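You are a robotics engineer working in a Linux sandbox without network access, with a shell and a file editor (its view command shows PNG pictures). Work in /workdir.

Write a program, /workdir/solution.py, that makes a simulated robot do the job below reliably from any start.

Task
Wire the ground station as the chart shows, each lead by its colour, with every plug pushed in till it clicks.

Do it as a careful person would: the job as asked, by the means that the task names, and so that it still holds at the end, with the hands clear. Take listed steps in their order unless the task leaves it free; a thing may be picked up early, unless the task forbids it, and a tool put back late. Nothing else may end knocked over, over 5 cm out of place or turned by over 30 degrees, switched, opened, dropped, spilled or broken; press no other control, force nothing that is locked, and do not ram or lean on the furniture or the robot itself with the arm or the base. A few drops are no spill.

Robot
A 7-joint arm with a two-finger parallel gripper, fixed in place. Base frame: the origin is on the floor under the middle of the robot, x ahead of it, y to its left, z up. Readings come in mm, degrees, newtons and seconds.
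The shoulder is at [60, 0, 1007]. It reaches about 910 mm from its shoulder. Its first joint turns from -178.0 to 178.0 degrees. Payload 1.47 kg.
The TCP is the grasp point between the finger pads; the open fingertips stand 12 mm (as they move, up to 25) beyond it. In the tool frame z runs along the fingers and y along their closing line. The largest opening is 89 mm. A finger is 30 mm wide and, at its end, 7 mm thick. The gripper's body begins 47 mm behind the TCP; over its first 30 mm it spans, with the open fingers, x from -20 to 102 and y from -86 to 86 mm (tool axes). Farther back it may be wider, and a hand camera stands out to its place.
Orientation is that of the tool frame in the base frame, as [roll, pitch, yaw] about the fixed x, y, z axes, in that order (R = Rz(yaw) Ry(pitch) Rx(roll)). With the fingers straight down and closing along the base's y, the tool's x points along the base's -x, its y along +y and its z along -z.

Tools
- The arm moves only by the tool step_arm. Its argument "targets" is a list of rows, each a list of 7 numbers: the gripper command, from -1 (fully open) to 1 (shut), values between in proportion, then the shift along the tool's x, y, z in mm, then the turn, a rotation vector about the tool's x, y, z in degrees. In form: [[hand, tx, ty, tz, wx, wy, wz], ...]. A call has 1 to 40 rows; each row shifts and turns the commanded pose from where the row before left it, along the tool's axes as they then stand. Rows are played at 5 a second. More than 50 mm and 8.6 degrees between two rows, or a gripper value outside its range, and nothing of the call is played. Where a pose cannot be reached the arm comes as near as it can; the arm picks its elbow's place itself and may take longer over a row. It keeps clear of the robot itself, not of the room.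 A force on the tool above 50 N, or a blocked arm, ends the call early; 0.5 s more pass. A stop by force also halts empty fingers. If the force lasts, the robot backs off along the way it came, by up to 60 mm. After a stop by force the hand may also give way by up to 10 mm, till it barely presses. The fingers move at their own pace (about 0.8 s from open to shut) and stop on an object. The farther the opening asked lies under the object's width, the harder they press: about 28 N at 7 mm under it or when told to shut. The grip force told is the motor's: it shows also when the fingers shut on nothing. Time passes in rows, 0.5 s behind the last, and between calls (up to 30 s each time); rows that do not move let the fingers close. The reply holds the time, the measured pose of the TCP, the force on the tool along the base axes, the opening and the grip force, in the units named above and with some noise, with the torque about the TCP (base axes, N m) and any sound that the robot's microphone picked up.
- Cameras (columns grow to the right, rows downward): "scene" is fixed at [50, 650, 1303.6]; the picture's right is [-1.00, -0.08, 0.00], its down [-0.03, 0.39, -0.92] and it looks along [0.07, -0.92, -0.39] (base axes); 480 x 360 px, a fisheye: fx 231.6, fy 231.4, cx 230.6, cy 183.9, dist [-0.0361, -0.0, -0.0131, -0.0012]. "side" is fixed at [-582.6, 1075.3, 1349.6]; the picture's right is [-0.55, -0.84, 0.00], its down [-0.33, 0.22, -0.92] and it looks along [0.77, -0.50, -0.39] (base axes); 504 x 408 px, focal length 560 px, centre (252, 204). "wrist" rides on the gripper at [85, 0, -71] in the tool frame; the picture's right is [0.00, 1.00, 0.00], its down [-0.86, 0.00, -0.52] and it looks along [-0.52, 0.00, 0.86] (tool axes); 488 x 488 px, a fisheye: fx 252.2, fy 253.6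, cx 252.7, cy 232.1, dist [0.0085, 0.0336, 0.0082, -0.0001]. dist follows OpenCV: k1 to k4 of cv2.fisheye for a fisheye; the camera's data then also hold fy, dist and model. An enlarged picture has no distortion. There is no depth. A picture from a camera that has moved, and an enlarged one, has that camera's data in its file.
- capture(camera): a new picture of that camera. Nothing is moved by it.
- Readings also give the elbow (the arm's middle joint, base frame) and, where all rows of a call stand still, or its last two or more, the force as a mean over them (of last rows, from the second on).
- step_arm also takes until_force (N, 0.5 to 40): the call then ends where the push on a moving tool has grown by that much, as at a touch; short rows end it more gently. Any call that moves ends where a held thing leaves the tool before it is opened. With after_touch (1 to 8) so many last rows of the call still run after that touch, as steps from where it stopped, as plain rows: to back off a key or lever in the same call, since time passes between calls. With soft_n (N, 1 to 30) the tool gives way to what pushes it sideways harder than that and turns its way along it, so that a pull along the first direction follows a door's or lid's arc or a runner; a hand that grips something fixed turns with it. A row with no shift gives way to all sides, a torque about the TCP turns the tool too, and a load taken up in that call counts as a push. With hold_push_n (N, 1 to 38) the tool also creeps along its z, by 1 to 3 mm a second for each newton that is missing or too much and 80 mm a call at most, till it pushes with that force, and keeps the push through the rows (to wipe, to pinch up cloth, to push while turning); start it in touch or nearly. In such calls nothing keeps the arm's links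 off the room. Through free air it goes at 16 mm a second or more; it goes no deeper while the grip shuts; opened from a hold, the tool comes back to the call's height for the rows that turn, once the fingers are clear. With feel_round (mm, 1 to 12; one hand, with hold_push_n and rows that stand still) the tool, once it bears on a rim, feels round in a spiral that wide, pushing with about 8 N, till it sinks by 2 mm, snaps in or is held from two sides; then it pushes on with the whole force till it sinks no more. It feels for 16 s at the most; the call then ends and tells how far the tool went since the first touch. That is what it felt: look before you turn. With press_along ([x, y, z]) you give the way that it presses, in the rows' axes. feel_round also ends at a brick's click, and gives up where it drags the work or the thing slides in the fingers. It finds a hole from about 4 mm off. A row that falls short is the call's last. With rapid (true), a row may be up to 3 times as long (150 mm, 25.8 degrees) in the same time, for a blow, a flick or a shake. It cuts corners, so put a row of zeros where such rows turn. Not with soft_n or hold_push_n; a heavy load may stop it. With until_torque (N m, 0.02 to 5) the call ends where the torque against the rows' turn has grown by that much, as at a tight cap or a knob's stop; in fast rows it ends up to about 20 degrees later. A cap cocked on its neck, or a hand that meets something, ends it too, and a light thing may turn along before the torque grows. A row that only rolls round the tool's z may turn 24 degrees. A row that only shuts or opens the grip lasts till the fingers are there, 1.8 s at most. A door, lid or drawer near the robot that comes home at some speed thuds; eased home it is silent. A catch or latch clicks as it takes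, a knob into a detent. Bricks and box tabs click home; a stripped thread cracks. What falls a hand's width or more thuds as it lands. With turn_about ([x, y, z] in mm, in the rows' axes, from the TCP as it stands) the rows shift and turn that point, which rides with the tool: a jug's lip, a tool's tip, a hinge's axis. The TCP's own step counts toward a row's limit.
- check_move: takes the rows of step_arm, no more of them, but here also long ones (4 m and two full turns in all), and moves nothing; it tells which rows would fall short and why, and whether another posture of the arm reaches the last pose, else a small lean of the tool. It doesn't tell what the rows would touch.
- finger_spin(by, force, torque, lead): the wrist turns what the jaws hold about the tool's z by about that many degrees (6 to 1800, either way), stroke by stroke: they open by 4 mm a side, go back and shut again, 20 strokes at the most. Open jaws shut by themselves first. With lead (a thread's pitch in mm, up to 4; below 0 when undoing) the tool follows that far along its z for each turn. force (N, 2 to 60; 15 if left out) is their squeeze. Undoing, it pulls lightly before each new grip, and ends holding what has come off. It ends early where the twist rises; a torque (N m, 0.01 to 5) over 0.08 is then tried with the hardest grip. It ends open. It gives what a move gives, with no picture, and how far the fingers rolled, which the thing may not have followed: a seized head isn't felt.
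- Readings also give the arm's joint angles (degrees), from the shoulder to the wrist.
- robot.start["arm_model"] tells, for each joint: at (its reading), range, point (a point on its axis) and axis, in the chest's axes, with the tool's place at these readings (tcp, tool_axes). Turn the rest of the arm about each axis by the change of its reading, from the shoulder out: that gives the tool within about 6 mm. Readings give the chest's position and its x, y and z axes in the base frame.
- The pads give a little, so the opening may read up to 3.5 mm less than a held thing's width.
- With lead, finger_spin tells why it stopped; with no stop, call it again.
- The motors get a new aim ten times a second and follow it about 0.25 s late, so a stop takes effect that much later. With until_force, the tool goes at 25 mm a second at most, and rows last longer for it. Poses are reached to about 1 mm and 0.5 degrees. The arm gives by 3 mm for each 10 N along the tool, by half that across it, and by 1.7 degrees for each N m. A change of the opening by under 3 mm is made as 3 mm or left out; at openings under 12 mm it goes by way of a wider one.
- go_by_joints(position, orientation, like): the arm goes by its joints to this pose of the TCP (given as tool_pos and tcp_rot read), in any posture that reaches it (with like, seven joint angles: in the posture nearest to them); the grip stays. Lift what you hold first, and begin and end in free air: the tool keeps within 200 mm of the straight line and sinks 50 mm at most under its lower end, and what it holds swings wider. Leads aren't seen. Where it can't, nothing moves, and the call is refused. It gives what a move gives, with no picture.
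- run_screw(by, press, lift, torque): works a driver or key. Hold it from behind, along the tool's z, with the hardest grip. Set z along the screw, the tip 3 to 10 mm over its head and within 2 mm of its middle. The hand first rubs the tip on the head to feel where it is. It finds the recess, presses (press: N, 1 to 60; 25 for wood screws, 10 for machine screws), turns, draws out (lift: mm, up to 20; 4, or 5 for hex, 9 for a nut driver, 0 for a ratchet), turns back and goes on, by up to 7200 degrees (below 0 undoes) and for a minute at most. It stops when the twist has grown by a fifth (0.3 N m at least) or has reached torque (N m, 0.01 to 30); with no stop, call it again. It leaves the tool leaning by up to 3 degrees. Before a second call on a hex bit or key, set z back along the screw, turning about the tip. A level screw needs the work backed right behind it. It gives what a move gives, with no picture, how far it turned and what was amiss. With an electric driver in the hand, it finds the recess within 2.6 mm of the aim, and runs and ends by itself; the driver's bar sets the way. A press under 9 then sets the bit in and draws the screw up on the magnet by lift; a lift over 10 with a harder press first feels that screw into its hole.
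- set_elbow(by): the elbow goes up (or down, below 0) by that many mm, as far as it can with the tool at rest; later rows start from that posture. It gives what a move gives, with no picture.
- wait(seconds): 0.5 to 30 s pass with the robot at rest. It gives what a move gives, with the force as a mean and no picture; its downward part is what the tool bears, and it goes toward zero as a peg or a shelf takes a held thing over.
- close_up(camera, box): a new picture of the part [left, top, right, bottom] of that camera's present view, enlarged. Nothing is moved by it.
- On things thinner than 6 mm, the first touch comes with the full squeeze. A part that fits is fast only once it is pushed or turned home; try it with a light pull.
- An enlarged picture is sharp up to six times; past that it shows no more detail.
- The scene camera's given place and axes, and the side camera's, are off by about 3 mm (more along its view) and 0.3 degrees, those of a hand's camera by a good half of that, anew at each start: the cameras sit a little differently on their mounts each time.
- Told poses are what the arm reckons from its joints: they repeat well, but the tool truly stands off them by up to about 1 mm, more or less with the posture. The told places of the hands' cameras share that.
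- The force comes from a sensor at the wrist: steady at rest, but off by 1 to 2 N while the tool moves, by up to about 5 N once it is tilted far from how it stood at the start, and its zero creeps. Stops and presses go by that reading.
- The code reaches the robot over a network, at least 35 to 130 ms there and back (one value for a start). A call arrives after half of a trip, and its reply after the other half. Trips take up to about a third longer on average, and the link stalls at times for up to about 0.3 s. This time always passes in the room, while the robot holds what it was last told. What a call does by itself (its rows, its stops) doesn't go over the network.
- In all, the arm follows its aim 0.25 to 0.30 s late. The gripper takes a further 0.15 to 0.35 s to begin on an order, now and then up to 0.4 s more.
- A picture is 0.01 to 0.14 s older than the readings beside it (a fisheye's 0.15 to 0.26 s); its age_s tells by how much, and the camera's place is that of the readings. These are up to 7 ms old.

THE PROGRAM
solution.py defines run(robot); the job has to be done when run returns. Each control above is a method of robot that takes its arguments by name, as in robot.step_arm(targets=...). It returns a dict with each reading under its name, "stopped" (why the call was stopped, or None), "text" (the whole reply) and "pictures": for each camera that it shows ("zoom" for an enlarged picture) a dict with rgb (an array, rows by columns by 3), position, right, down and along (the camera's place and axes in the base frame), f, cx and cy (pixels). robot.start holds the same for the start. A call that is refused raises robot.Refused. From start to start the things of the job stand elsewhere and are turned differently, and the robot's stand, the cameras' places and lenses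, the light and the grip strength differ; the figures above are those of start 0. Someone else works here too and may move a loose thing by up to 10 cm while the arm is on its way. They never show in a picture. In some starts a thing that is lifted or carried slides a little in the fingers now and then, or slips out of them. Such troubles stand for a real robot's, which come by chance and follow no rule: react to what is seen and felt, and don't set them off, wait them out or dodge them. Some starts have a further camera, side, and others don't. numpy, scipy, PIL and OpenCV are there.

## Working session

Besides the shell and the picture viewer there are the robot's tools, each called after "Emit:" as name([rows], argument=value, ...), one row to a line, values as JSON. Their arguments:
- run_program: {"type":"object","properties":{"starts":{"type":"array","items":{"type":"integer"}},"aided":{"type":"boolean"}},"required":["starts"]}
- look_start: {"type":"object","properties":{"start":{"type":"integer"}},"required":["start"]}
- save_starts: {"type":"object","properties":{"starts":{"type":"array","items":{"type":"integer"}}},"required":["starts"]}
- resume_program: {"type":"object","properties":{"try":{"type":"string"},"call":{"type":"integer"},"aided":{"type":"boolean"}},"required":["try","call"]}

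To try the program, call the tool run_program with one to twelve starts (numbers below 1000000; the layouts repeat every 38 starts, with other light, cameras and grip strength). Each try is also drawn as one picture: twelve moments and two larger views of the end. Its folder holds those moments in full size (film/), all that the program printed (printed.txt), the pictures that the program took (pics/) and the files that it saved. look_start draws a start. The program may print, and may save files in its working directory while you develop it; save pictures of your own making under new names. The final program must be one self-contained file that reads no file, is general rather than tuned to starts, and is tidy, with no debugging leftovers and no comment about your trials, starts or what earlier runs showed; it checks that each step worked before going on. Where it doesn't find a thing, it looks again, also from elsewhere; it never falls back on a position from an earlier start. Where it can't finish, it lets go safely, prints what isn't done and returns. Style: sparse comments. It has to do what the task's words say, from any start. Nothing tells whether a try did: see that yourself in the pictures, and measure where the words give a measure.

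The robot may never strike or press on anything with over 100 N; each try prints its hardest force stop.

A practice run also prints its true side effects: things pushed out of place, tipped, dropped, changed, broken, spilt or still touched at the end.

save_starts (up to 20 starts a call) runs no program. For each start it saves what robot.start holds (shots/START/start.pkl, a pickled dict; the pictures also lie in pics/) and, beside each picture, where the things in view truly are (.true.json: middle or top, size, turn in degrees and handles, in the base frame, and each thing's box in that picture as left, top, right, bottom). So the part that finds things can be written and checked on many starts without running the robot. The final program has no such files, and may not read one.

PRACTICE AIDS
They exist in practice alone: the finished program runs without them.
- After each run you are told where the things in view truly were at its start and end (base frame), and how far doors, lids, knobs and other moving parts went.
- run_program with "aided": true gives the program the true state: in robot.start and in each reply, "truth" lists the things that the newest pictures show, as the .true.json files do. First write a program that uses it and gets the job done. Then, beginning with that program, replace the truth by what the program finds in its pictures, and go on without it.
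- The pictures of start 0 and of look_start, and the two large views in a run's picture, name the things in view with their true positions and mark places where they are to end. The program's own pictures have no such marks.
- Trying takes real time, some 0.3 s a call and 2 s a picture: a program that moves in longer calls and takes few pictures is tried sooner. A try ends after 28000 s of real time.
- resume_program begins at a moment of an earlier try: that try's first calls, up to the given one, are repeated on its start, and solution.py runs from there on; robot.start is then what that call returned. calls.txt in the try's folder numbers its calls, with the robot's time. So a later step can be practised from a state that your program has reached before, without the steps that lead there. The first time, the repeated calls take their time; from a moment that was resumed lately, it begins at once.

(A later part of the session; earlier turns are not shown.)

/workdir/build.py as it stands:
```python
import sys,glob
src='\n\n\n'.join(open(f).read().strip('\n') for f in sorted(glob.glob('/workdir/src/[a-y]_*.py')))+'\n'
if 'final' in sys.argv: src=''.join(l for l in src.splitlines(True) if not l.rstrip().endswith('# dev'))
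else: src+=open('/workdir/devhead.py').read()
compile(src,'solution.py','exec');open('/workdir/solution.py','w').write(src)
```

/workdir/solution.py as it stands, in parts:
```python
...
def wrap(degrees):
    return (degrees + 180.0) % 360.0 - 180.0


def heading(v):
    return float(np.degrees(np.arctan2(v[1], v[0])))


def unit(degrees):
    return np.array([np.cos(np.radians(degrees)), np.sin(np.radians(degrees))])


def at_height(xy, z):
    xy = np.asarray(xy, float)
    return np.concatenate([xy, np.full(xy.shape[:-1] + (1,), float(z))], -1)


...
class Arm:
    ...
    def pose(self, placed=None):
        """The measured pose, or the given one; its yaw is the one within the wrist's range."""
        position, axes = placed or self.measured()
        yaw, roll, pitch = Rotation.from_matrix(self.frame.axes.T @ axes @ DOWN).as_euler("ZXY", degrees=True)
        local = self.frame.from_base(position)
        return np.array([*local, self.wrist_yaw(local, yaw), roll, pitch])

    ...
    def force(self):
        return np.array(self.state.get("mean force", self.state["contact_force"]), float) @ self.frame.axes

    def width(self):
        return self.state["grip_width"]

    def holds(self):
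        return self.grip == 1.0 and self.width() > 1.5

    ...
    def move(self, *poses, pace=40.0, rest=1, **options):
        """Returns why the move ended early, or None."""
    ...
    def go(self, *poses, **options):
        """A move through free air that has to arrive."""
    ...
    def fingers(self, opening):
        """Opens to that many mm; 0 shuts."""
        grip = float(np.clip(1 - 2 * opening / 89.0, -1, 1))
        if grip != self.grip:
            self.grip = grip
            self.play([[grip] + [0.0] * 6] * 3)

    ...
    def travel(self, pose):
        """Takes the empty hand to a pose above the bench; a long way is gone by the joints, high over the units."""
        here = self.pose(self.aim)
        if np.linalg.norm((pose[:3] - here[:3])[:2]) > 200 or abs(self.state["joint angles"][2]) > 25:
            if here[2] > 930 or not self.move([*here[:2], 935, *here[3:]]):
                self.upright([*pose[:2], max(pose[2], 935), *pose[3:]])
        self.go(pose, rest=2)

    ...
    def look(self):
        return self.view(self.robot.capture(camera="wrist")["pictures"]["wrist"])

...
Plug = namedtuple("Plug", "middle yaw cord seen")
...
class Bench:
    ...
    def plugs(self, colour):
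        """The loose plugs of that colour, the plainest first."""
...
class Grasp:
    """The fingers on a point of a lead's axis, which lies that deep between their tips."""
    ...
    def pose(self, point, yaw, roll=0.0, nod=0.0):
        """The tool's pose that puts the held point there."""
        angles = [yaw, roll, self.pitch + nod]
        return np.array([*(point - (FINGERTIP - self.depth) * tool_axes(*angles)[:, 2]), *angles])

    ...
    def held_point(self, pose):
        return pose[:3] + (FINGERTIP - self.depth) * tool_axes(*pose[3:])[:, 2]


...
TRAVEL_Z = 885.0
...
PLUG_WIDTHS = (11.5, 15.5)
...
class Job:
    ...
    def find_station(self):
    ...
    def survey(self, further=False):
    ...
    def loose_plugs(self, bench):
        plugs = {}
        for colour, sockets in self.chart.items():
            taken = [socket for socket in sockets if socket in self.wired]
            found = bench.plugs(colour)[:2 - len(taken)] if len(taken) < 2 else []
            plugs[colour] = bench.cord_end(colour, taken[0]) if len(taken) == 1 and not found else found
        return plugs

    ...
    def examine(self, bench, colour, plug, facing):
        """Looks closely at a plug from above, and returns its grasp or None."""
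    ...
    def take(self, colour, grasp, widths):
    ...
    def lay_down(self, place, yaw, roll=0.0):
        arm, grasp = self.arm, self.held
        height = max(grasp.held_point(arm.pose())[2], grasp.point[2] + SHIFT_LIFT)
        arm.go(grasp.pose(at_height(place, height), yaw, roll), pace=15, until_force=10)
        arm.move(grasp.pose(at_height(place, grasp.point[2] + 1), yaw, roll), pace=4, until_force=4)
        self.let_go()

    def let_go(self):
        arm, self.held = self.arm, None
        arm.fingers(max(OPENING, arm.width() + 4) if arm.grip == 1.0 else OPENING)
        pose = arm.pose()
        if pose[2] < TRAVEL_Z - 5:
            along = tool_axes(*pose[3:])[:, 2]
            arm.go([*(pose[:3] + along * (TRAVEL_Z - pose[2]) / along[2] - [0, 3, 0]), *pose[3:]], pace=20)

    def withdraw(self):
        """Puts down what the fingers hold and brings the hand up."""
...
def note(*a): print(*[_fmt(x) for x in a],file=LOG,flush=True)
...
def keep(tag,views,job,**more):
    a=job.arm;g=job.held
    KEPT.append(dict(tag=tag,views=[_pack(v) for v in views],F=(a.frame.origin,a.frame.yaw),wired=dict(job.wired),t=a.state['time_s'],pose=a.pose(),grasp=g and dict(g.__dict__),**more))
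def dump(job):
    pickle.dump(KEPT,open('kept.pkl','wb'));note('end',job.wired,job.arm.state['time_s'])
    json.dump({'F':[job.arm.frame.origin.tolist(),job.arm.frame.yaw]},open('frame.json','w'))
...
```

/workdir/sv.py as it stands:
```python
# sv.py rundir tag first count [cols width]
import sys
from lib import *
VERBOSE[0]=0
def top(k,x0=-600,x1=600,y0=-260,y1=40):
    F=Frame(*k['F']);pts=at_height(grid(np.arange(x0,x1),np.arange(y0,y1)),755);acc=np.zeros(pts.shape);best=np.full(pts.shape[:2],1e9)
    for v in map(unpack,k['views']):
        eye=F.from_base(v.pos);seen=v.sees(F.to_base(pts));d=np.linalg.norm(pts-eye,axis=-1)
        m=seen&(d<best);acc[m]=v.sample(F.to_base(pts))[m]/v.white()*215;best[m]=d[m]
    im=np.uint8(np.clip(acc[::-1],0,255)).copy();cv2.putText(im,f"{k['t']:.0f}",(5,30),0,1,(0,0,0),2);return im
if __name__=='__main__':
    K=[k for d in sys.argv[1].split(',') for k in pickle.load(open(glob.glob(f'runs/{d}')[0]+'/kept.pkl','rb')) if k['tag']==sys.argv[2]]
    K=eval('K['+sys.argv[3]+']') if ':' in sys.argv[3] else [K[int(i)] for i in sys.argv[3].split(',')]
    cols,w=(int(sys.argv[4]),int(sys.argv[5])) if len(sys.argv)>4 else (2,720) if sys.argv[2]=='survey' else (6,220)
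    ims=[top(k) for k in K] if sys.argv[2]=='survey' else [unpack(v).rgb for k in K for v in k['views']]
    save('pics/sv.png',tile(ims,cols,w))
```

```bash
cd /workdir && d=$(ls -d runs/*_start187 | tail -1); echo $d; cut -c1-230 $d/log.txt | grep -v ^rings; python3 sv.py $(basename $d) survey : 1 1200
```

```text
runs/023_start187
locate 0.57 [558.1, 308.1, 0.0] -41.0
frame [557.9, 313.7, 0.1] -41.31 shoulder [-166.9, -564.3, 1006.9]
  edge [-166.0, -7.0] 0.24
  plug red 0.99 [-184.0, -72.0] 2.0 250 [-448.1, -88.0]
  plug red 0.96 [-433.0, -86.0] -176.0 250 [-169.5, -67.6]
  plug yellow 0.98 [43.5, -70.0] -18.0 230 [-191.9, -2.9]
  plug yellow 0.95 [-372.0, 64.0] 160.0 45 [-315.6, 43.5]
  plug green 1.0 [365.0, -65.0] 4.0 245 [106.3, -80.8]
  plug green 0.98 [120.0, -83.0] -176.0 245 [378.7, -62.3]
  plug blue 0.99 [-25.5, -108.0] 176.0 470 [457.1, -142.0]
  plug blue 0.99 [442.5, -141.0] -4.0 470 [-40.1, -107.0]
  plug blue 0.73 [-588.0, 45.0] 174.0 160 [-605.5, 79.0]
fit yellow [-370.2, 61.6, 756.5, 162.6, -0.0] 0.05
grasp {'point': array([-365.88865747,   60.30559992,  756.5       ]), 'yaw': np.float64(162.63334934310342), 'roll': 0, 'pitch': 0, 'firm': True, 'depth': 4.8}
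took yellow [-365.9, 60.3, 776.7, 162.6, 0.0, 0.0] 4.8 13.3 [0.0, 0.0, 0.0]
drag 1 [-371.1, 47.1] [-367.0, 47.6, 763.7] [2.1, 1.5, -0.6] 13.3 None
drag 2 [-375.4, 33.5] [-368.7, 36.1, 763.2] [4.6, 2.9, -1.2] 12.9 None
drag 3 [-378.7, 19.5] [-370.4, 22.6, 762.8] [6.4, 4.3, -1.3] 12.9 None
drag 4 [-381.1, 5.2] [-371.3, 9.0, 762.9] [7.4, 5.5, -1.5] 12.9 None
drag 5 [-382.4, -9.3] [-370.7, -4.4, 763.1] [9.1, 7.8, -2.1] 12.9 None
drag 6 [-382.8, -24.0] [-367.8, -16.1, 763.5] [12.4, 11.9, -3.5] 12.9 None
drag 7 [-382.1, -38.8] [-365.0, -28.3, 763.4] [14.3, 15.5, -3.8] 13.3 None
drag 8 [-380.3, -53.6] [-363.5, -42.5, 764.3] [15.0, 16.5, -3.9] 13.3 None
drag 9 [-377.5, -68.3] [-361.4, -57.4, 764.7] [14.6, 16.8, -3.5] 13.3 None
drag 10 [-373.6, -82.9] [-358.6, -71.2, 764.9] [14.1, 17.5, -3.1] 13.3 None
drag 11 [-368.7, -97.3] [-355.4, -85.3, 765.8] [13.1, 17.9, -3.0] 12.9 None
drag 12 [-362.7, -111.4] [-350.5, -99.2, 766.0] [12.0, 18.3, -3.1] 12.9 None
   ! 84.4 stopped in row 7: the force on the tool changed by as much as was asked; the commanded pos []  [-349.2, -96.0, 785.8, 221.4, -0.4, 0.7] 12.9
  edge [-164.0, -6.0] 0.24
end {} 101.3
```

View /workdir/pics/sv.png

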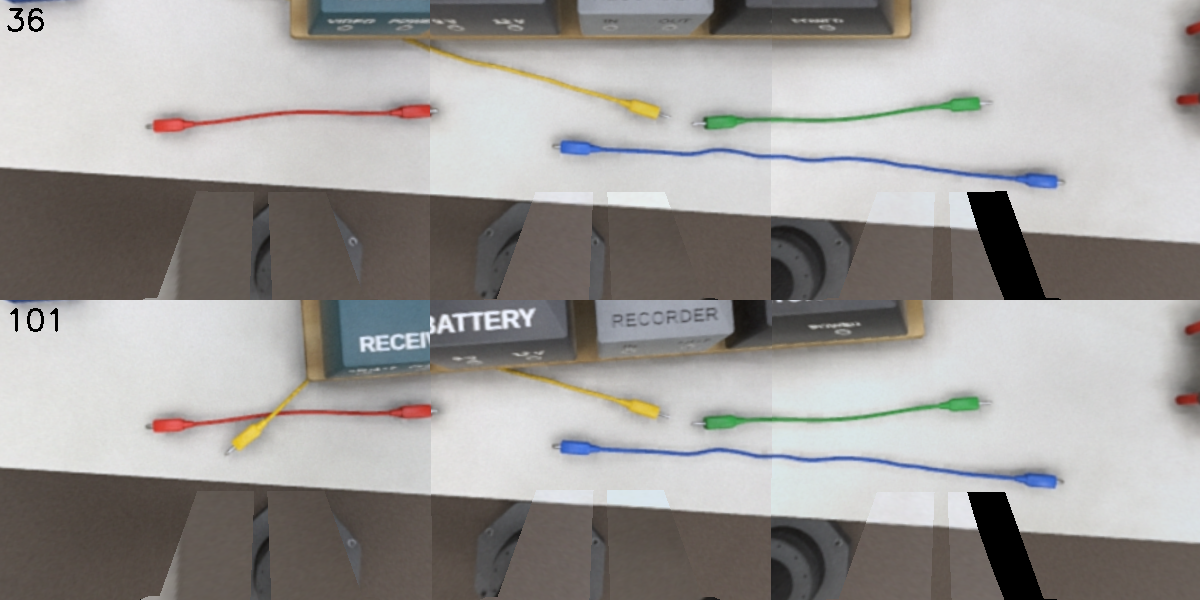

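```bash
cd /workdir && cat > drill.py <<'EOF'

def run(robot):
    job=Job(robot);arm=job.arm
    try:
        job.find_station();job.chart={'red':[1,2],'yellow':[0,4],'green':[5,6],'blue':[3,7]}
        bench=job.survey()
        x=-240.
        arm.travel(np.array([x,-45,TRAVEL_Z,90,0,0]));arm.fingers(0)
        arm.go([x,-30,815,90],rest=3)
        zero=arm.force()
        for y in np.arange(-15,46,6.):
            st=arm.move([x,y,815,90],pace=2,until_force=30,rest=2)
            note('push',y,arm.pose(),arm.force()-zero,st and st[:70])
            if np.linalg.norm(arm.force()-zero)>32: break
        arm.go([x,-20,815,90],pace=10);job.let_go()
        job.survey();job.find_station();job.loose_plugs(job.survey())
    except Trouble as t: print(t);job.withdraw()
    finally: dump(job)
EOF
sed -i 's/def top(k,x0=-600,x1=600,y0=-260,y1=40)/def top(k,x0=-600,x1=600,y0=-240,y1=110)/' sv.py
python3 build.py && cat drill.py >> solution.py && python3 -c "import solution"
```

```text
(no output)
```

Emit:
run_program(starts=[187])

```text
start 187: the program ran to its end; ended at 107 s after 66 calls; force stops 0; side effects: none; picture: runs/024_start187/film.png
truly, at the start (base frame, mm): red lead middle [276.0, 459.0, 754.0]; red plug middle [178.0, 533.0, 756.0], turned 52.0 degrees; red plug middle [370.0, 382.0, 756.0], turned -128.0 degrees; yellow lead middle [430.0, 417.0, 753.0]; yellow plug middle [320.0, 607.0, 757.0], turned 31.0 degrees; yellow plug middle [546.0, 230.0, 756.0], turned -149.0 degrees; green lead middle [689.0, 96.0, 754.0]; green plug middle [591.0, 173.0, 756.0], turned 53.0 degrees; green plug middle [790.0, 23.0, 756.0], turned -127.0 degrees; blue lead middle [634.0, 84.0, 753.0]; blue plug middle [468.0, 248.0, 756.0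], turned 45.0 degrees; blue plug middle [795.0, -83.0, 756.0], turned -135.0 degrees
truly, at the end (base frame, mm): red lead middle [276.0, 459.0, 754.0]; red plug middle [178.0, 533.0, 756.0], turned 52.0 degrees; red plug middle [370.0, 382.0, 756.0], turned -128.0 degrees; yellow lead middle [431.0, 417.0, 753.0]; yellow plug middle [320.0, 607.0, 757.0], turned 32.0 degrees; yellow plug middle [546.0, 230.0, 757.0], turned -149.0 degrees; green lead middle [689.0, 96.0, 754.0]; green plug middle [591.0, 173.0, 756.0], turned 53.0 degrees; green plug middle [790.0, 23.0, 756.0], turned -127.0 degrees; blue lead middle [634.0, 84.0, 753.0]; blue plug middle [468.0, 248.0, 756.0], turned 45.0 degrees; blue plug middle [795.0, -83.0, 756.0], turned -135.0 degrees; top plate middle [998.0, -112.0, 767.0], turned -49.0 degrees; motor arm middle [1006.0, -279.0, 767.0], turned 139.0 degrees; motor arm middle [1057.0, -234.0, 767.0], turned 132.0 degrees; motor arm middle [1095.0, -190.0, 767.0], turned 137.0 degrees
truly, parts that move: yellow mailer right inner wall turns from 90 (shut) to 0 (open) degrees: -0 at the start, -0 to -0 on the way, -0 at the end; yellow mailer right wall top turns from 90 (shut) to 0 (open) degrees: -0 at the start, -0 to -0 on the way, -0 at the end
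```

```bash
cd /workdir && d=$(ls -d runs/*_start187 | tail -1); echo $d; cut -c1-230 $d/log.txt | grep -v ^rings; python3 sv.py $(basename $d) survey : 1 1100
```

```text
runs/024_start187
locate 0.57 [558.1, 308.1, 0.0] -41.0
frame [557.9, 313.8, 0.1] -41.29 shoulder [-167.1, -564.3, 1006.9]
  edge [-166.0, -6.5] 0.24
push -15.0 [-239.8, -15.2, 814.0, 90.1, 0.0, 0.1] [-0.1, -0.4, 0.2] None
push -9.0 [-240.1, -14.3, 813.3, 90.1, 0.0, 0.5] [0.1, -13.2, 4.0] None
push -3.0 [-241.8, -11.1, 813.1, 90.2, 0.0, 0.7] [-0.6, -20.4, 6.3] None
push 3.0 [-242.0, -10.6, 812.9, 90.2, -0.1, 0.7] [0.3, -34.0, 12.1] None
  edge [-166.0, -7.0] 0.24
locate 0.85 [555.1, 314.1, 0.0] -41.5
frame [558.0, 315.9, 0.2] -41.56 shoulder [-163.0, -566.8, 1006.8]
  edge [-170.0, -6.0] 0.24
  plug red 0.98 [-183.0, -75.0] 2.0 245 [-442.1, -91.4]
  plug red 0.98 [-432.0, -90.0] -176.0 250 [-167.9, -77.8]
  plug yellow 0.98 [46.0, -70.5] -16.0 235 [-194.5, -2.9]
  plug yellow 0.93 [-370.0, 60.0] 162.0 45 [-313.4, 40.2]
  plug green 0.99 [365.5, -65.0] 4.0 245 [106.7, -82.1]
  plug green 0.97 [121.5, -84.0] -174.0 245 [380.2, -62.6]
  plug blue 1.0 [-23.5, -110.0] 178.0 470 [459.2, -142.6]
  plug blue 0.99 [444.0, -141.0] -4.0 470 [-38.7, -108.3]
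end {} 106.8
```

View /workdir/pics/sv.png

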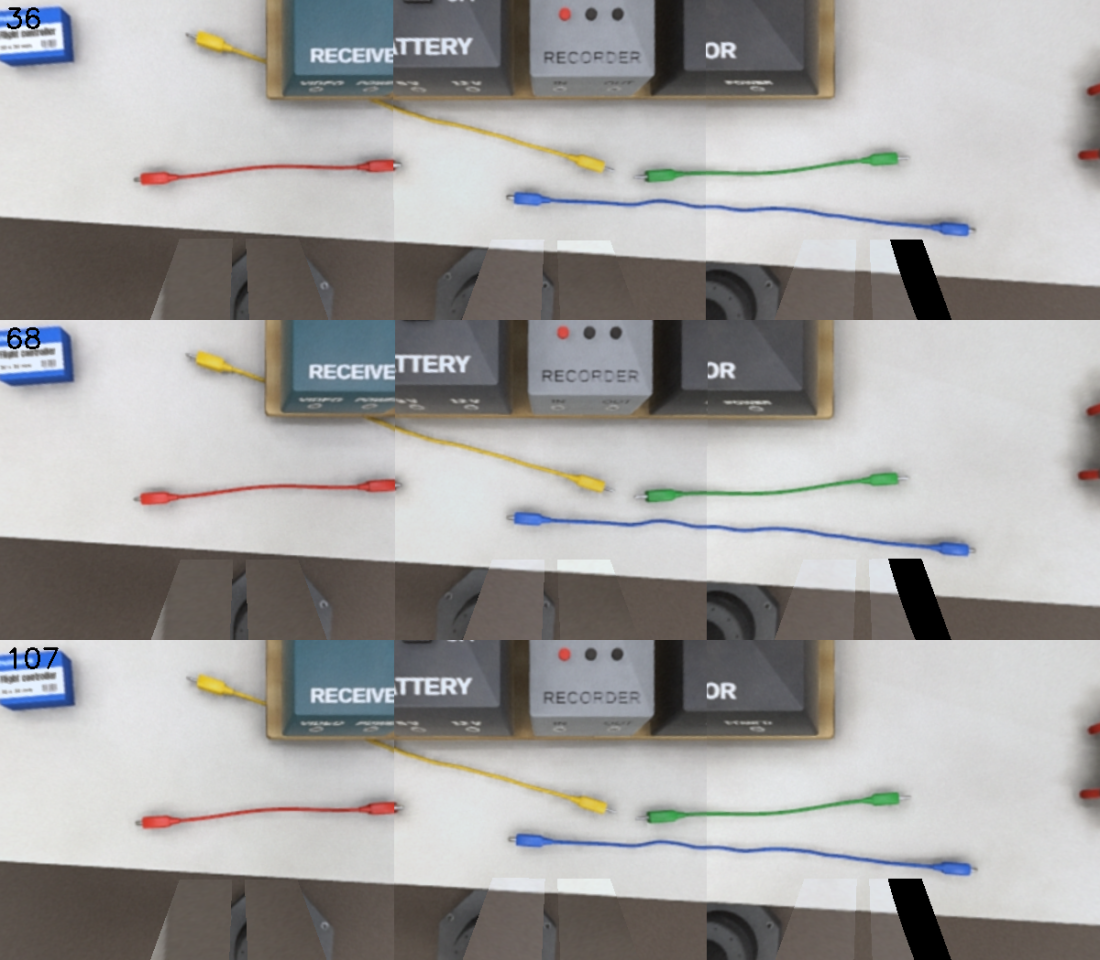

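```bash
cd /workdir && cat > drill.py <<'EOF'

def run(robot):
    job=Job(robot);arm=job.arm
    try:
        job.find_station();job.chart={'red':[1,2],'yellow':[0,4],'green':[5,6],'blue':[3,7]}
        bench=job.survey()
        x=-240.
        arm.travel(np.array([x,-45,TRAVEL_Z,90,0,0]));arm.fingers(0)
        arm.go([x,-25,806,90],rest=3)
        zero=arm.force();z=806
        for y in np.arange(-15,56,4.):
            st=arm.move([x,y,z,90],pace=2,until_force=30,rest=2)
            f=arm.force()-zero
            note('push',y,z,arm.pose(),f,st and st[:70])
            z+=np.clip(0.25*(f[2]+8),-1,2.5)
            if np.linalg.norm(f)>38 or z>838: break
        arm.go([x,-20,z,90],pace=10);job.let_go()
        job.survey();job.find_station();job.loose_plugs(job.survey())
    except Trouble as t: print(t);job.withdraw()
    finally: dump(job)
EOF
python3 build.py && cat drill.py >> solution.py && python3 -c "import solution"
```

```text
(no output)
```

Emit:
run_program(starts=[187])

```text
start 187: the program ran to its end; ended at 135 s after 82 calls; force stops 0; side effects: none; picture: runs/025_start187/film.png
truly, at the start (base frame, mm): red lead middle [276.0, 459.0, 754.0]; red plug middle [178.0, 533.0, 756.0], turned 52.0 degrees; red plug middle [370.0, 382.0, 756.0], turned -128.0 degrees; yellow lead middle [430.0, 417.0, 753.0]; yellow plug middle [320.0, 607.0, 757.0], turned 31.0 degrees; yellow plug middle [546.0, 230.0, 756.0], turned -149.0 degrees; green lead middle [689.0, 96.0, 754.0]; green plug middle [591.0, 173.0, 756.0], turned 53.0 degrees; green plug middle [790.0, 23.0, 756.0], turned -127.0 degrees; blue lead middle [634.0, 84.0, 753.0]; blue plug middle [468.0, 248.0, 756.0], turned 45.0 degrees; blue plug middle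 [795.0, -83.0, 756.0], turned -135.0 degrees
truly, at the end (base frame, mm): red lead middle [276.0, 459.0, 754.0]; red plug middle [178.0, 533.0, 756.0], turned 52.0 degrees; red plug middle [370.0, 382.0, 756.0], turned -128.0 degrees; yellow lead middle [435.0, 454.0, 753.0]; yellow plug middle [330.0, 644.0, 757.0], turned 42.0 degrees; yellow plug middle [530.0, 256.0, 756.0], turned -154.0 degrees; green lead middle [689.0, 96.0, 754.0]; green plug middle [591.0, 173.0, 756.0], turned 53.0 degrees; green plug middle [790.0, 23.0, 756.0], turned -127.0 degrees; blue lead middle [634.0, 84.0, 753.0]; blue plug middle [468.0, 248.0, 756.0], turned 45.0 degrees; blue plug middle [795.0, -83.0, 756.0], turned -135.0 degrees; top plate middle [998.0, -112.0, 767.0], turned -49.0 degrees; motor arm middle [1006.0, -279.0, 767.0], turned 139.0 degrees
truly, parts that move: yellow mailer right inner wall turns from 90 (shut) to 0 (open) degrees: -0 at the start, -0 to -0 on the way, -0 at the end; yellow mailer right wall top turns from 90 (shut) to 0 (open) degrees: -0 at the start, -0 to -0 on the way, -0 at the end; yellow mailer right outer wall turns from 90 (shut) to 0 (open) degrees: -0 at the start, -0 to -0 on the way, -0 at the end; yellow mailer right front ear turns from 90 (shut) to 0 (open) degrees: -0 at the start, -0 to -0 on the way, -0 at the end
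```

```bash
cd /workdir && d=$(ls -d runs/*_start187 | tail -1); echo $d; cut -c1-230 $d/log.txt | grep -v ^rings; python3 sv.py $(basename $d) survey 1: 1 1100
```

```text
runs/025_start187
locate 0.57 [558.1, 308.1, 0.0] -41.0
frame [557.9, 313.9, 0.1] -41.29 shoulder [-167.0, -564.4, 1006.9]
  edge [-166.0, -7.0] 0.24
push -15.0 806 [-240.2, -15.2, 805.8, 90.0, 0.3, 0.0] [0.1, -2.0, 0.4] None
push -11.0 808.1 [-240.4, -14.8, 805.9, 90.0, 0.3, 0.3] [0.3, -9.7, 0.8] None
push -7.0 810.3 [-240.2, -14.1, 806.2, 90.1, 0.3, 0.7] [-0.2, -15.3, 0.3] None
push -3.0 812.37 [-240.4, -13.7, 806.2, 90.0, 0.3, 0.7] [0.6, -22.8, 0.8] None
push 1.0 814.56 [-243.1, -8.6, 807.2, 90.2, 0.3, 0.8] [-2.6, -17.7, 0.1] None
push 5.0 816.59 [-243.2, -8.3, 807.3, 90.2, 0.2, 1.0] [-1.8, -25.2, 0.1] None
push 9.0 818.62 [-244.7, 0.2, 812.0, 90.4, 0.4, 0.8] [-4.6, -15.2, -1.5] None
push 13.0 820.25 [-244.9, 0.6, 811.9, 90.3, 0.3, 0.9] [-3.6, -23.5, 0.1] None
push 17.0 822.27 [-246.1, 7.5, 815.2, 90.5, 0.4, 1.0] [-5.5, -16.9, -3.2] None
push 21.0 823.47 [-246.2, 7.8, 815.2, 90.4, 0.3, 1.0] [-4.9, -24.6, 0.2] None
push 25.0 825.53 [-246.7, 16.6, 819.0, 90.5, 0.5, 1.0] [-6.0, -15.6, -3.4] None
push 29.0 826.69 [-246.9, 17.0, 819.0, 90.4, 0.5, 1.1] [-5.6, -23.5, -1.5] None
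push 33.0 828.31 [-247.7, 22.7, 821.2, 90.6, 0.6, 1.1] [-7.2, -18.1, -2.4] None
push 37.0 829.71 [-247.9, 23.1, 821.2, 90.4, 0.5, 1.3] [-6.1, -28.0, 0.1] None
push 41.0 831.73 [-248.8, 30.7, 824.5, 90.6, 0.7, 1.3] [-7.8, -17.8, -3.3] None
push 45.0 832.9 [-248.9, 31.0, 824.5, 90.6, 0.7, 1.4] [-7.8, -25.6, -1.4] None
push 49.0 834.55 [-250.2, 38.3, 826.8, 90.7, 0.8, 1.4] [-9.1, -16.3, -4.0] None
push 53.0 835.55 [-250.3, 38.7, 826.8, 90.7, 0.8, 1.6] [-8.9, -25.6, -2.2] None
  edge [-164.0, -6.5] 0.24
locate 0.76 [555.5, 348.7, 0.0] -46.5
frame [558.2, 353.8, -0.1] -47.15 shoulder [-79.4, -605.9, 1007.1]
  edge [-196.0, 3.5] 0.24
  plug red 0.96 [-148.5, -118.0] 10.0 245 [-403.8, -163.0]
  plug red 0.95 [-392.0, -158.0] -170.0 245 [-135.7, -120.2]
  plug yellow 0.98 [50.5, -86.0] -16.0 280 [-231.8, -2.6]
  plug yellow 0.96 [-367.5, 31.0] 178.0 40 [-312.6, 27.8]
  plug yellow 0.82 [-696.0, -156.0] -90.0 160 [-699.1, 18.8]
  plug green 1.0 [398.5, -55.0] 10.0 245 [142.4, -97.0]
  plug green 0.97 [157.5, -98.0] -168.0 245 [412.7, -50.7]
  plug blue 0.99 [484.0, -123.0] 0.0 470 [0.3, -138.7]
  plug blue 0.99 [15.5, -138.0] -178.0 470 [499.1, -121.9]
  plug blue 0.83 [-559.0, -42.5] -172.0 160 [-579.7, -11.7]
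  plug blue 0.77 [-510.5, -34.5] 10.0 50 [-574.6, -45.0]
  plug blue 0.74 [-513.0, -34.5] 12.0 45 [-572.0, -44.9]
end {} 135.1
```

View /workdir/pics/sv.png

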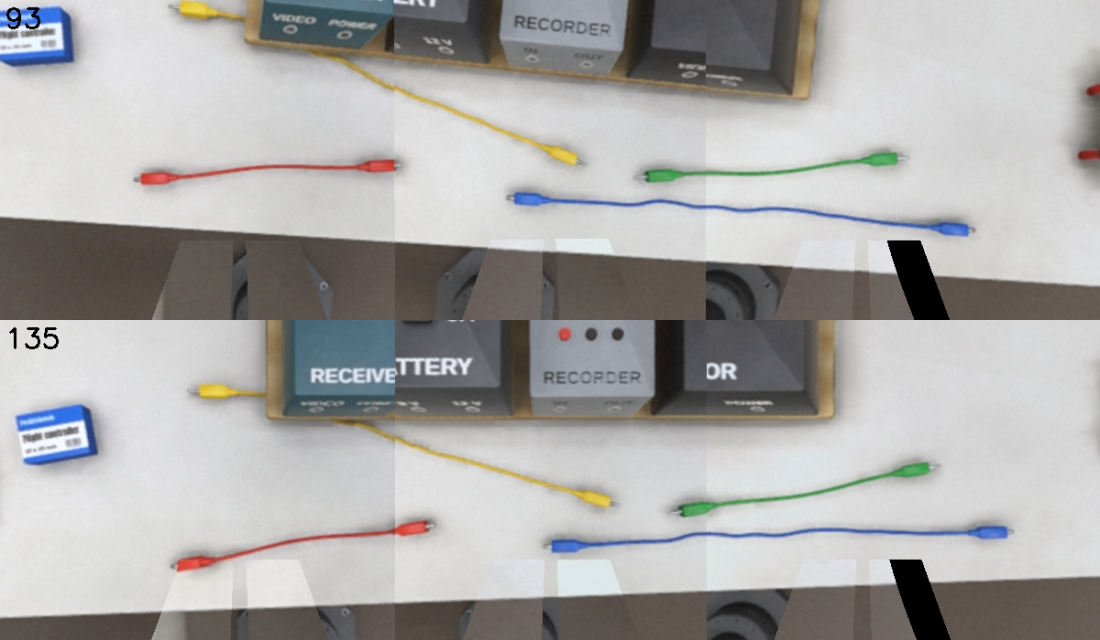

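```bash
cd /workdir && cat > drill.py <<'EOF'

def run(robot):
    job=Job(robot);arm=job.arm
    try:
        job.find_station();job.chart={'red':[1,2],'yellow':[0,4],'green':[5,6],'blue':[3,7]}
        bench=job.survey();plug=max(bench.plugs('yellow'),key=lambda p:p.middle[0])
        g=job.examine(bench,'yellow',plug,plug.yaw)
        grasp=Grasp(g.point,g.yaw+180)
        job.take('yellow',grasp,PLUG_WIDTHS)
        Z=800
        E=plug.cord[-1];r=np.linalg.norm(grasp.point[:2]-E);a0=wrap(g.yaw)
        arc=[grasp.pose(at_height(E+(r-25)*unit(a),Z),a+180) for a in np.linspace(a0,-135,8)]
        arm.go(*arc,pace=20,until_force=10,rest=3)
        zero=arm.force();p=E+(r-25)*unit(-135)
        for k in range(1,34):
            p=p+[-10,0.3]
            st=arm.move(grasp.pose(at_height(p,Z),45-0.65*k),pace=5,until_force=15,rest=2)
            f=arm.force()-zero
            note('drag',k,p,grasp.held_point(arm.pose()),f,round(heading(f)),arm.width(),st and st[:70])
            if k%4==0: keep('inspect',[arm.look()],job)
            if np.linalg.norm(f)>30 or not arm.holds(): break
        arm.go(*arc[::-1],pace=20,until_force=10)
        job.lay_down(grasp.point[:2],grasp.yaw)
        job.survey()
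    except Trouble as t: print(t);job.withdraw()
    finally: dump(job)
EOF
python3 build.py && cat drill.py >> solution.py && python3 -c "import solution"
```

```text
(no output)
```

Emit:
run_program(starts=[187])

```text
start 187: the program ran to its end; ended at 173 s after 80 calls; force stops 0; side effects: none; picture: runs/026_start187/film.png
truly, at the start (base frame, mm): red lead middle [276.0, 459.0, 754.0]; red plug middle [178.0, 533.0, 756.0], turned 52.0 degrees; red plug middle [370.0, 382.0, 756.0], turned -128.0 degrees; yellow lead middle [430.0, 417.0, 753.0]; yellow plug middle [320.0, 607.0, 757.0], turned 31.0 degrees; yellow plug middle [546.0, 230.0, 756.0], turned -149.0 degrees; green lead middle [689.0, 96.0, 754.0]; green plug middle [591.0, 173.0, 756.0], turned 53.0 degrees; green plug middle [790.0, 23.0, 756.0], turned -127.0 degrees; blue lead middle [634.0, 84.0, 753.0]; blue plug middle [468.0, 248.0, 756.0], turned 45.0 degrees; blue plug middle [795.0, -83.0, 756.0], turned -135.0 degrees
truly, at the end (base frame, mm): red lead middle [276.0, 459.0, 754.0]; red plug middle [178.0, 533.0, 756.0], turned 52.0 degrees; red plug middle [370.0, 382.0, 757.0], turned -128.0 degrees; yellow lead middle [421.0, 421.0, 753.0]; yellow plug middle [320.0, 607.0, 757.0], turned 31.0 degrees; yellow plug middle [539.0, 241.0, 757.0], turned -153.0 degrees; green lead middle [689.0, 96.0, 754.0]; green plug middle [591.0, 173.0, 756.0], turned 53.0 degrees; blue lead middle [634.0, 84.0, 753.0]; blue plug middle [468.0, 248.0, 756.0], turned 45.0 degrees; controller box middle [182.0, 733.0, 759.0], turned -37.0 degrees; yellow mailer right inner wall middle [69.0, 778.0, 751.0], turned to -0.0 degrees (shut 90.0, open 0.0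); yellow mailer right wall top middle [45.0, 802.0, 751.0], turned to -0.0 degrees (shut 90.0, open 0.0)
truly, parts that move: yellow mailer right inner wall turns from 90 (shut) to 0 (open) degrees: -0 at the start, -0 to -0 on the way, -0 at the end; yellow mailer right wall top turns from 90 (shut) to 0 (open) degrees: -0 at the start, -0 to -0 on the way, -0 at the end; yellow mailer right front ear turns from 90 (shut) to 0 (open) degrees: -0 at the start, -0 to -0 on the way, -0 at the end; yellow mailer right outer wall turns from 90 (shut) to 0 (open) degrees: -0 at the start, -0 to -0 on the way, -0 at the end; yellow mailer right back ear turns from 90 (shut) to 0 (open) degrees: 0 at the start, 0 to 0 on the way, 0 at the end
```

```bash
cd /workdir && d=$(ls -d runs/*_start187 | tail -1); echo $d; cut -c1-230 $d/log.txt | grep -v -E '^rings|^  plug'; python3 sv.py $(basename $d) inspect : 4 275; cp pics/sv.png pics/a.png; python3 sv.py $(basename $d) survey 1: 1 1100; python3 -c "
import cv2,numpy as np
cv2.imwrite('pics/sv.png',np.vstack([cv2.imread('pics/a.png'),cv2.imread('pics/sv.png')]))"
```

```text
runs/026_start187
locate 0.57 [558.1, 308.1, 0.0] -41.0
frame [558.0, 313.7, 0.1] -41.31 shoulder [-167.0, -564.4, 1006.9]
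  edge [-168.0, -6.5] 0.24
fit yellow [42.9, -70.1, 756.6, 342.2, 0.0] 0.05
took yellow [38.6, -68.7, 776.7, 522.2, 0.0, 0.0] 4.8 12.9 [0.0, 0.0, 0.0]
drag 1 [-354.3, -154.6] [-353.5, -154.6, 799.3] [-0.0, -0.0, -0.1] -165 12.9 None
drag 2 [-364.3, -154.3] [-363.6, -154.5, 798.7] [0.5, 0.5, -0.1] 46 12.9 None
drag 3 [-374.3, -154.0] [-373.0, -153.7, 798.9] [0.9, 0.8, -0.4] 42 12.9 None
drag 4 [-384.3, -153.7] [-382.7, -153.2, 799.2] [2.0, 1.6, -0.6] 39 12.9 None
drag 5 [-394.3, -153.4] [-392.6, -153.2, 799.2] [2.4, 1.9, -0.7] 38 12.9 None
drag 6 [-404.3, -153.1] [-402.4, -152.9, 799.4] [3.1, 2.3, -0.9] 37 12.9 None
drag 7 [-414.3, -152.8] [-411.4, -152.3, 799.3] [3.7, 2.8, -1.0] 37 12.9 None
drag 8 [-424.3, -152.5] [-420.8, -151.5, 799.0] [4.6, 3.3, -1.3] 36 12.9 None
drag 9 [-434.3, -152.2] [-430.0, -150.2, 799.1] [4.9, 3.5, -1.3] 35 12.9 None
drag 10 [-444.3, -151.9] [-441.0, -150.8, 799.3] [4.3, 2.9, -1.1] 35 12.9 None
drag 11 [-454.3, -151.6] [-449.8, -149.6, 799.1] [6.0, 4.1, -1.5] 34 12.9 None
drag 12 [-464.3, -151.3] [-460.6, -150.7, 798.7] [4.5, 3.0, -1.2] 34 12.9 None
drag 13 [-474.3, -151.0] [-469.3, -149.5, 798.2] [5.8, 3.9, -1.3] 33 12.9 None
drag 14 [-484.3, -150.7] [-479.2, -148.9, 798.7] [6.5, 4.3, -1.5] 33 12.9 None
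drag 15 [-494.3, -150.4] [-489.1, -148.1, 798.2] [6.5, 4.1, -1.6] 32 12.9 None
drag 16 [-504.3, -150.1] [-497.6, -147.3, 797.9] [7.6, 4.6, -1.8] 31 12.9 None
drag 17 [-514.3, -149.8] [-506.4, -145.9, 797.8] [9.4, 5.6, -2.1] 31 12.9 None
drag 18 [-524.3, -149.5] [-517.3, -146.2, 797.8] [8.2, 4.9, -1.9] 31 12.9 None
drag 19 [-534.3, -149.2] [-525.1, -144.4, 797.1] [10.3, 5.8, -2.3] 29 12.9 None
drag 20 [-544.3, -148.9] [-535.3, -144.0, 796.7] [10.4, 6.0, -2.1] 30 12.9 None
drag 21 [-554.3, -148.6] [-541.5, -141.3, 795.4] [14.8, 8.2, -3.0] 29 12.9 None
drag 22 [-564.3, -148.3] [-547.2, -138.2, 794.7] [18.6, 9.8, -3.6] 28 12.9 None
drag 23 [-574.3, -148.0] [-553.4, -135.7, 793.2] [23.3, 11.7, -4.1] 27 12.9 None
drag 24 [-584.3, -147.7] [-559.2, -133.0, 792.4] [27.5, 13.2, -4.2] 26 12.9 None
  edge [-164.0, -6.0] 0.24
end {} 172.5
```

View /workdir/pics/sv.png

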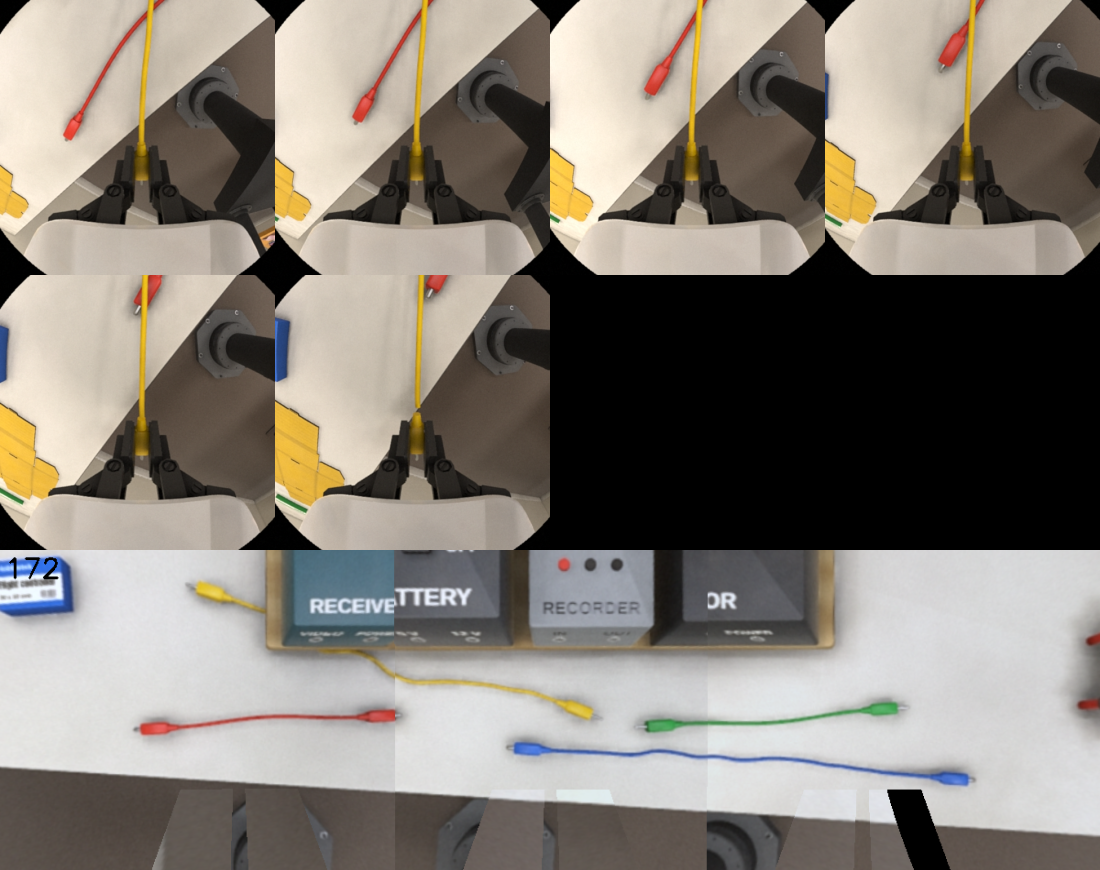

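```bash
cd /workdir && cat > drill.py <<'EOF'

def run(robot):
    job=Job(robot);arm=job.arm
    try:
        job.find_station();job.chart={'red':[1,2],'yellow':[0,4],'green':[5,6],'blue':[3,7]}
        bench=job.survey()
        plug=Plug(np.array([-373.,65.]),162.,None,True)
        grasp=job.examine(bench,'yellow',plug,162.)
        job.take('yellow',grasp,PLUG_WIDTHS)
        E=np.array([-310,43,752.])
        def at(r,az,el): return grasp.pose(E+r*np.array([*(np.cos(np.radians(el))*unit(az)),np.sin(np.radians(el))]),az,nod=-0.6*el)
        arm.go(at(56,170,20),at(56,205,35),at(56,245,45),pace=8,until_force=12,rest=3)
        zero=arm.force()
        for k in range(1,36):
            st=arm.move(at(56+7*k,245+min(k,15),45),pace=4,until_force=15,rest=2)
            f=arm.force()-zero
            note('drag',k,grasp.held_point(arm.pose()),f,round(np.linalg.norm(f),1),round(heading(f)),arm.width(),st and st[:70])
            if np.linalg.norm(f)>26 or not arm.holds(): break
        p=grasp.held_point(arm.pose())
        job.lay_down([-340,max(p[1],-60)],230)
        job.survey()
    except Trouble as t: print(t);job.withdraw()
    finally: dump(job)
EOF
python3 build.py && cat drill.py >> solution.py && python3 -c "import solution"
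```

```text
(no output)
```

Emit:
run_program(starts=[187])

```text
start 187: the program ran to its end; ended at 107 s after 63 calls; force stops 0; side effects: none; picture: runs/027_start187/film.png
truly, at the start (base frame, mm): red lead middle [276.0, 459.0, 754.0]; red plug middle [178.0, 533.0, 756.0], turned 52.0 degrees; red plug middle [370.0, 382.0, 756.0], turned -128.0 degrees; yellow lead middle [430.0, 417.0, 753.0]; yellow plug middle [320.0, 607.0, 757.0], turned 31.0 degrees; yellow plug middle [546.0, 230.0, 756.0], turned -149.0 degrees; green lead middle [689.0, 96.0, 754.0]; green plug middle [591.0, 173.0, 756.0], turned 53.0 degrees; green plug middle [790.0, 23.0, 756.0], turned -127.0 degrees; blue lead middle [634.0, 84.0, 753.0]; blue plug middle [468.0, 248.0, 756.0], turned 45.0 degrees; blue plug middle [795.0, -83.0, 756.0], turned -135.0 degrees
truly, at the end (base frame, mm): red lead middle [276.0, 459.0, 754.0]; red plug middle [178.0, 533.0, 756.0], turned 52.0 degrees; red plug middle [370.0, 382.0, 757.0], turned -128.0 degrees; yellow lead middle [411.0, 400.0, 753.0]; yellow plug middle [236.0, 497.0, 761.0], turned 98.0 degrees; yellow plug middle [545.0, 229.0, 756.0], turned -149.0 degrees; green lead middle [689.0, 96.0, 754.0]; green plug middle [591.0, 173.0, 756.0], turned 53.0 degrees; green plug middle [790.0, 23.0, 756.0], turned -127.0 degrees; blue lead middle [634.0, 84.0, 753.0]; blue plug middle [468.0, 248.0, 756.0], turned 45.0 degrees; blue plug middle [795.0, -83.0, 756.0], turned -135.0 degrees; top plate middle [998.0, -112.0, 767.0], turned -49.0 degrees; motor arm middle [1006.0, -279.0, 767.0], turned 139.0 degrees; motor arm middle [1057.0, -234.0, 767.0], turned 132.0 degrees; ground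 station middle [644.0, 393.0, 849.0], turned -36.0 degrees
truly, parts that move: yellow mailer right inner wall turns from 90 (shut) to 0 (open) degrees: -0 at the start, -0 to -0 on the way, -0 at the end; yellow mailer right wall top turns from 90 (shut) to 0 (open) degrees: -0 at the start, -0 to -0 on the way, -0 at the end; yellow mailer right outer wall turns from 90 (shut) to 0 (open) degrees: -0 at the start, -0 to -0 on the way, -0 at the end
```

```bash
cd /workdir && d=$(ls -d runs/*_start187 | tail -1); echo $d; cut -c1-230 $d/log.txt | grep -v -E '^rings|^  plug'; python3 sv.py $(basename $d) survey -1: 1 1100
```

```text
runs/027_start187
locate 0.57 [558.1, 308.1, 0.0] -41.0
frame [558.1, 313.7, 0.1] -41.32 shoulder [-167.0, -564.5, 1006.9]
  edge [-166.0, -7.0] 0.24
fit yellow [-370.2, 61.8, 756.6, 162.7, 0.0] 0.05
took yellow [-365.9, 60.5, 776.7, 162.7, 0.0, 0.0] 4.8 13.3 [-0.1, 0.1, 0.0]
drag 1 [-327.5, 3.2, 793.9] [-0.7, 10.5, -7.1] 12.7 94 13.3 None
drag 2 [-325.9, -1.9, 795.3] [2.0, 9.4, -11.6] 15.1 78 13.3 None
drag 3 [-322.0, -5.7, 800.0] [7.9, 7.7, -11.7] 16.1 44 13.3 None
drag 4 [-320.0, -9.6, 802.9] [12.4, 9.9, -14.2] 21.3 39 12.9 None
drag 5 [-320.3, -14.8, 808.5] [12.8, 8.9, -13.2] 20.4 35 12.9 None
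drag 6 [-320.4, -19.4, 813.1] [13.5, 9.3, -14.2] 21.7 35 12.9 None
drag 7 [-319.6, -24.1, 817.1] [14.0, 9.6, -15.1] 22.7 34 12.9 None
drag 8 [-319.4, -29.4, 822.1] [14.5, 9.1, -15.4] 23.0 32 12.9 None
drag 9 [-319.6, -34.0, 826.6] [15.3, 9.1, -16.0] 23.9 31 12.9 None
drag 10 [-319.5, -39.6, 831.3] [15.7, 8.9, -16.4] 24.4 30 12.9 None
drag 11 [-318.3, -44.7, 835.8] [15.8, 8.7, -16.7] 24.6 29 12.9 None
drag 12 [-317.6, -50.2, 841.0] [16.4, 8.3, -17.3] 25.2 27 13.3 None
drag 13 [-316.6, -55.6, 845.7] [16.9, 8.3, -18.0] 26.1 26 13.3 None
   ! 87.2 stopped in row 19: the force on the tool changed by as much as was asked; the commanded po []  [-351.6, -56.5, 806.2, 230.2, -0.9, -0.1] 13.3
  edge [-166.0, -6.5] 0.24
end {} 106.8
```

View /workdir/pics/sv.png

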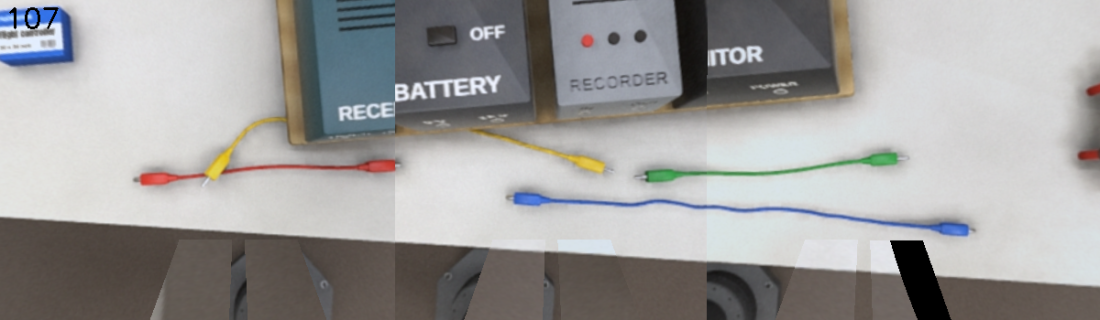

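```bash
cd /workdir && cat > drill.py <<'EOF'

def run(robot):
    job=Job(robot);arm=job.arm
    try:
        job.find_station();job.chart={'red':[1,2],'yellow':[0,4],'green':[5,6],'blue':[3,7]}
        bench=job.survey();plug=max(bench.plugs('yellow'),key=lambda p:p.middle[0])
        g=job.examine(bench,'yellow',plug,plug.yaw)
        grasp=Grasp(g.point,g.yaw+180)
        job.take('yellow',grasp,PLUG_WIDTHS)
        Z=790
        E=plug.cord[-1];r=np.linalg.norm(grasp.point[:2]-E);a0=wrap(g.yaw)
        arc=[grasp.pose(at_height(E+(r-25)*unit(a),Z),a+180) for a in np.linspace(a0,-135,8)]
        arm.go(*arc,pace=20,until_force=10,rest=3)
        zero=arm.force();p=E+(r-25)*unit(-135)
        for k in range(1,34):
            p=p+[-10,0.3]
            st=arm.move(grasp.pose(at_height(p,Z),45-0.65*k),pace=5,until_force=15,rest=2)
            f=arm.force()-zero
            if k>15: note('drag',k,p,grasp.held_point(arm.pose()),f,round(heading(f)),arm.width(),st and st[:70])
            if np.linalg.norm(f)>15 or not arm.holds(): break
        arm.go(*arc[::-1],pace=20,until_force=10)
        job.lay_down(grasp.point[:2],grasp.yaw)
        bench=job.survey()
        plug=Plug(np.array([-373.,65.]),162.,None,True)
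        grasp=job.examine(bench,'yellow',plug,162.)
        job.take('yellow',grasp,PLUG_WIDTHS)
        E=np.array([-310,43,764.])
        def at(r,az): return grasp.pose(E+at_height(r*unit(az),0),az)
        arm.go(at(55,170),at(52,205),at(50,235),pace=8,until_force=12,rest=3)
        zero=arm.force()
        for k in range(1,20):
            st=arm.move(at(50+7*k,235+min(k,10)),pace=4,until_force=15,rest=2)
            f=arm.force()-zero
            note('drag',k,grasp.held_point(arm.pose()),f,round(np.linalg.norm(f),1),round(heading(f)),arm.width(),st and st[:70])
            if np.linalg.norm(f)>26 or not arm.holds(): break
        job.lay_down([-360,-30],220)
        job.survey()
    except Trouble as t: print(t);job.withdraw()
    finally: dump(job)
EOF
python3 build.py && cat drill.py >> solution.py && python3 -c "import solution"
```

```text
(no output)
```

Emit:
run_program(starts=[187])

```text
start 187: the program ran to its end; ended at 225 s after 105 calls; force stops 0; side effects: none; picture: runs/028_start187/film.png
truly, at the start (base frame, mm): red lead middle [276.0, 459.0, 754.0]; red plug middle [178.0, 533.0, 756.0], turned 52.0 degrees; red plug middle [370.0, 382.0, 756.0], turned -128.0 degrees; yellow lead middle [430.0, 417.0, 753.0]; yellow plug middle [320.0, 607.0, 757.0], turned 31.0 degrees; yellow plug middle [546.0, 230.0, 756.0], turned -149.0 degrees; green lead middle [689.0, 96.0, 754.0]; green plug middle [591.0, 173.0, 756.0], turned 53.0 degrees; green plug middle [790.0, 23.0, 756.0], turned -127.0 degrees; blue lead middle [634.0, 84.0, 753.0]; blue plug middle [468.0, 248.0, 756.0], turned 45.0 degrees; blue plug middle [795.0, -83.0, 756.0], turned -135.0 degrees
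truly, at the end (base frame, mm): red lead middle [276.0, 459.0, 754.0]; red plug middle [178.0, 533.0, 757.0], turned 52.0 degrees; red plug middle [370.0, 382.0, 757.0], turned -128.0 degrees; yellow lead middle [408.0, 409.0, 753.0]; yellow plug middle [254.0, 529.0, 757.0], turned 87.0 degrees; yellow plug middle [538.0, 242.0, 757.0], turned -153.0 degrees; green lead middle [689.0, 96.0, 754.0]; green plug middle [591.0, 173.0, 756.0], turned 53.0 degrees; green plug middle [790.0, 23.0, 756.0], turned -127.0 degrees; blue lead middle [634.0, 84.0, 753.0]; blue plug middle [468.0, 248.0, 756.0], turned 45.0 degrees; blue plug middle [795.0, -83.0, 756.0], turned -135.0 degrees; top plate middle [998.0, -112.0, 767.0], turned -49.0 degrees; motor arm middle [1006.0, -279.0, 767.0], turned 139.0 degrees; motor arm middle [1057.0, -234.0, 767.0], turned 132.0 degrees; motor arm middle [1095.0, -190.0, 767.0], turned 137.0 degrees
truly, parts that move: yellow mailer right inner wall turns from 90 (shut) to 0 (open) degrees: -0 at the start, -0 to -0 on the way, -0 at the end; yellow mailer right wall top turns from 90 (shut) to 0 (open) degrees: -0 at the start, -0 to -0 on the way, -0 at the end; yellow mailer right front ear turns from 90 (shut) to 0 (open) degrees: -0 at the start, -0 to -0 on the way, -0 at the end; yellow mailer right outer wall turns from 90 (shut) to 0 (open) degrees: -0 at the start, -0 to -0 on the way, -0 at the end; yellow mailer right back ear turns from 90 (shut) to 0 (open) degrees: 0 at the start, 0 to 0 on the way, 0 at the end
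```

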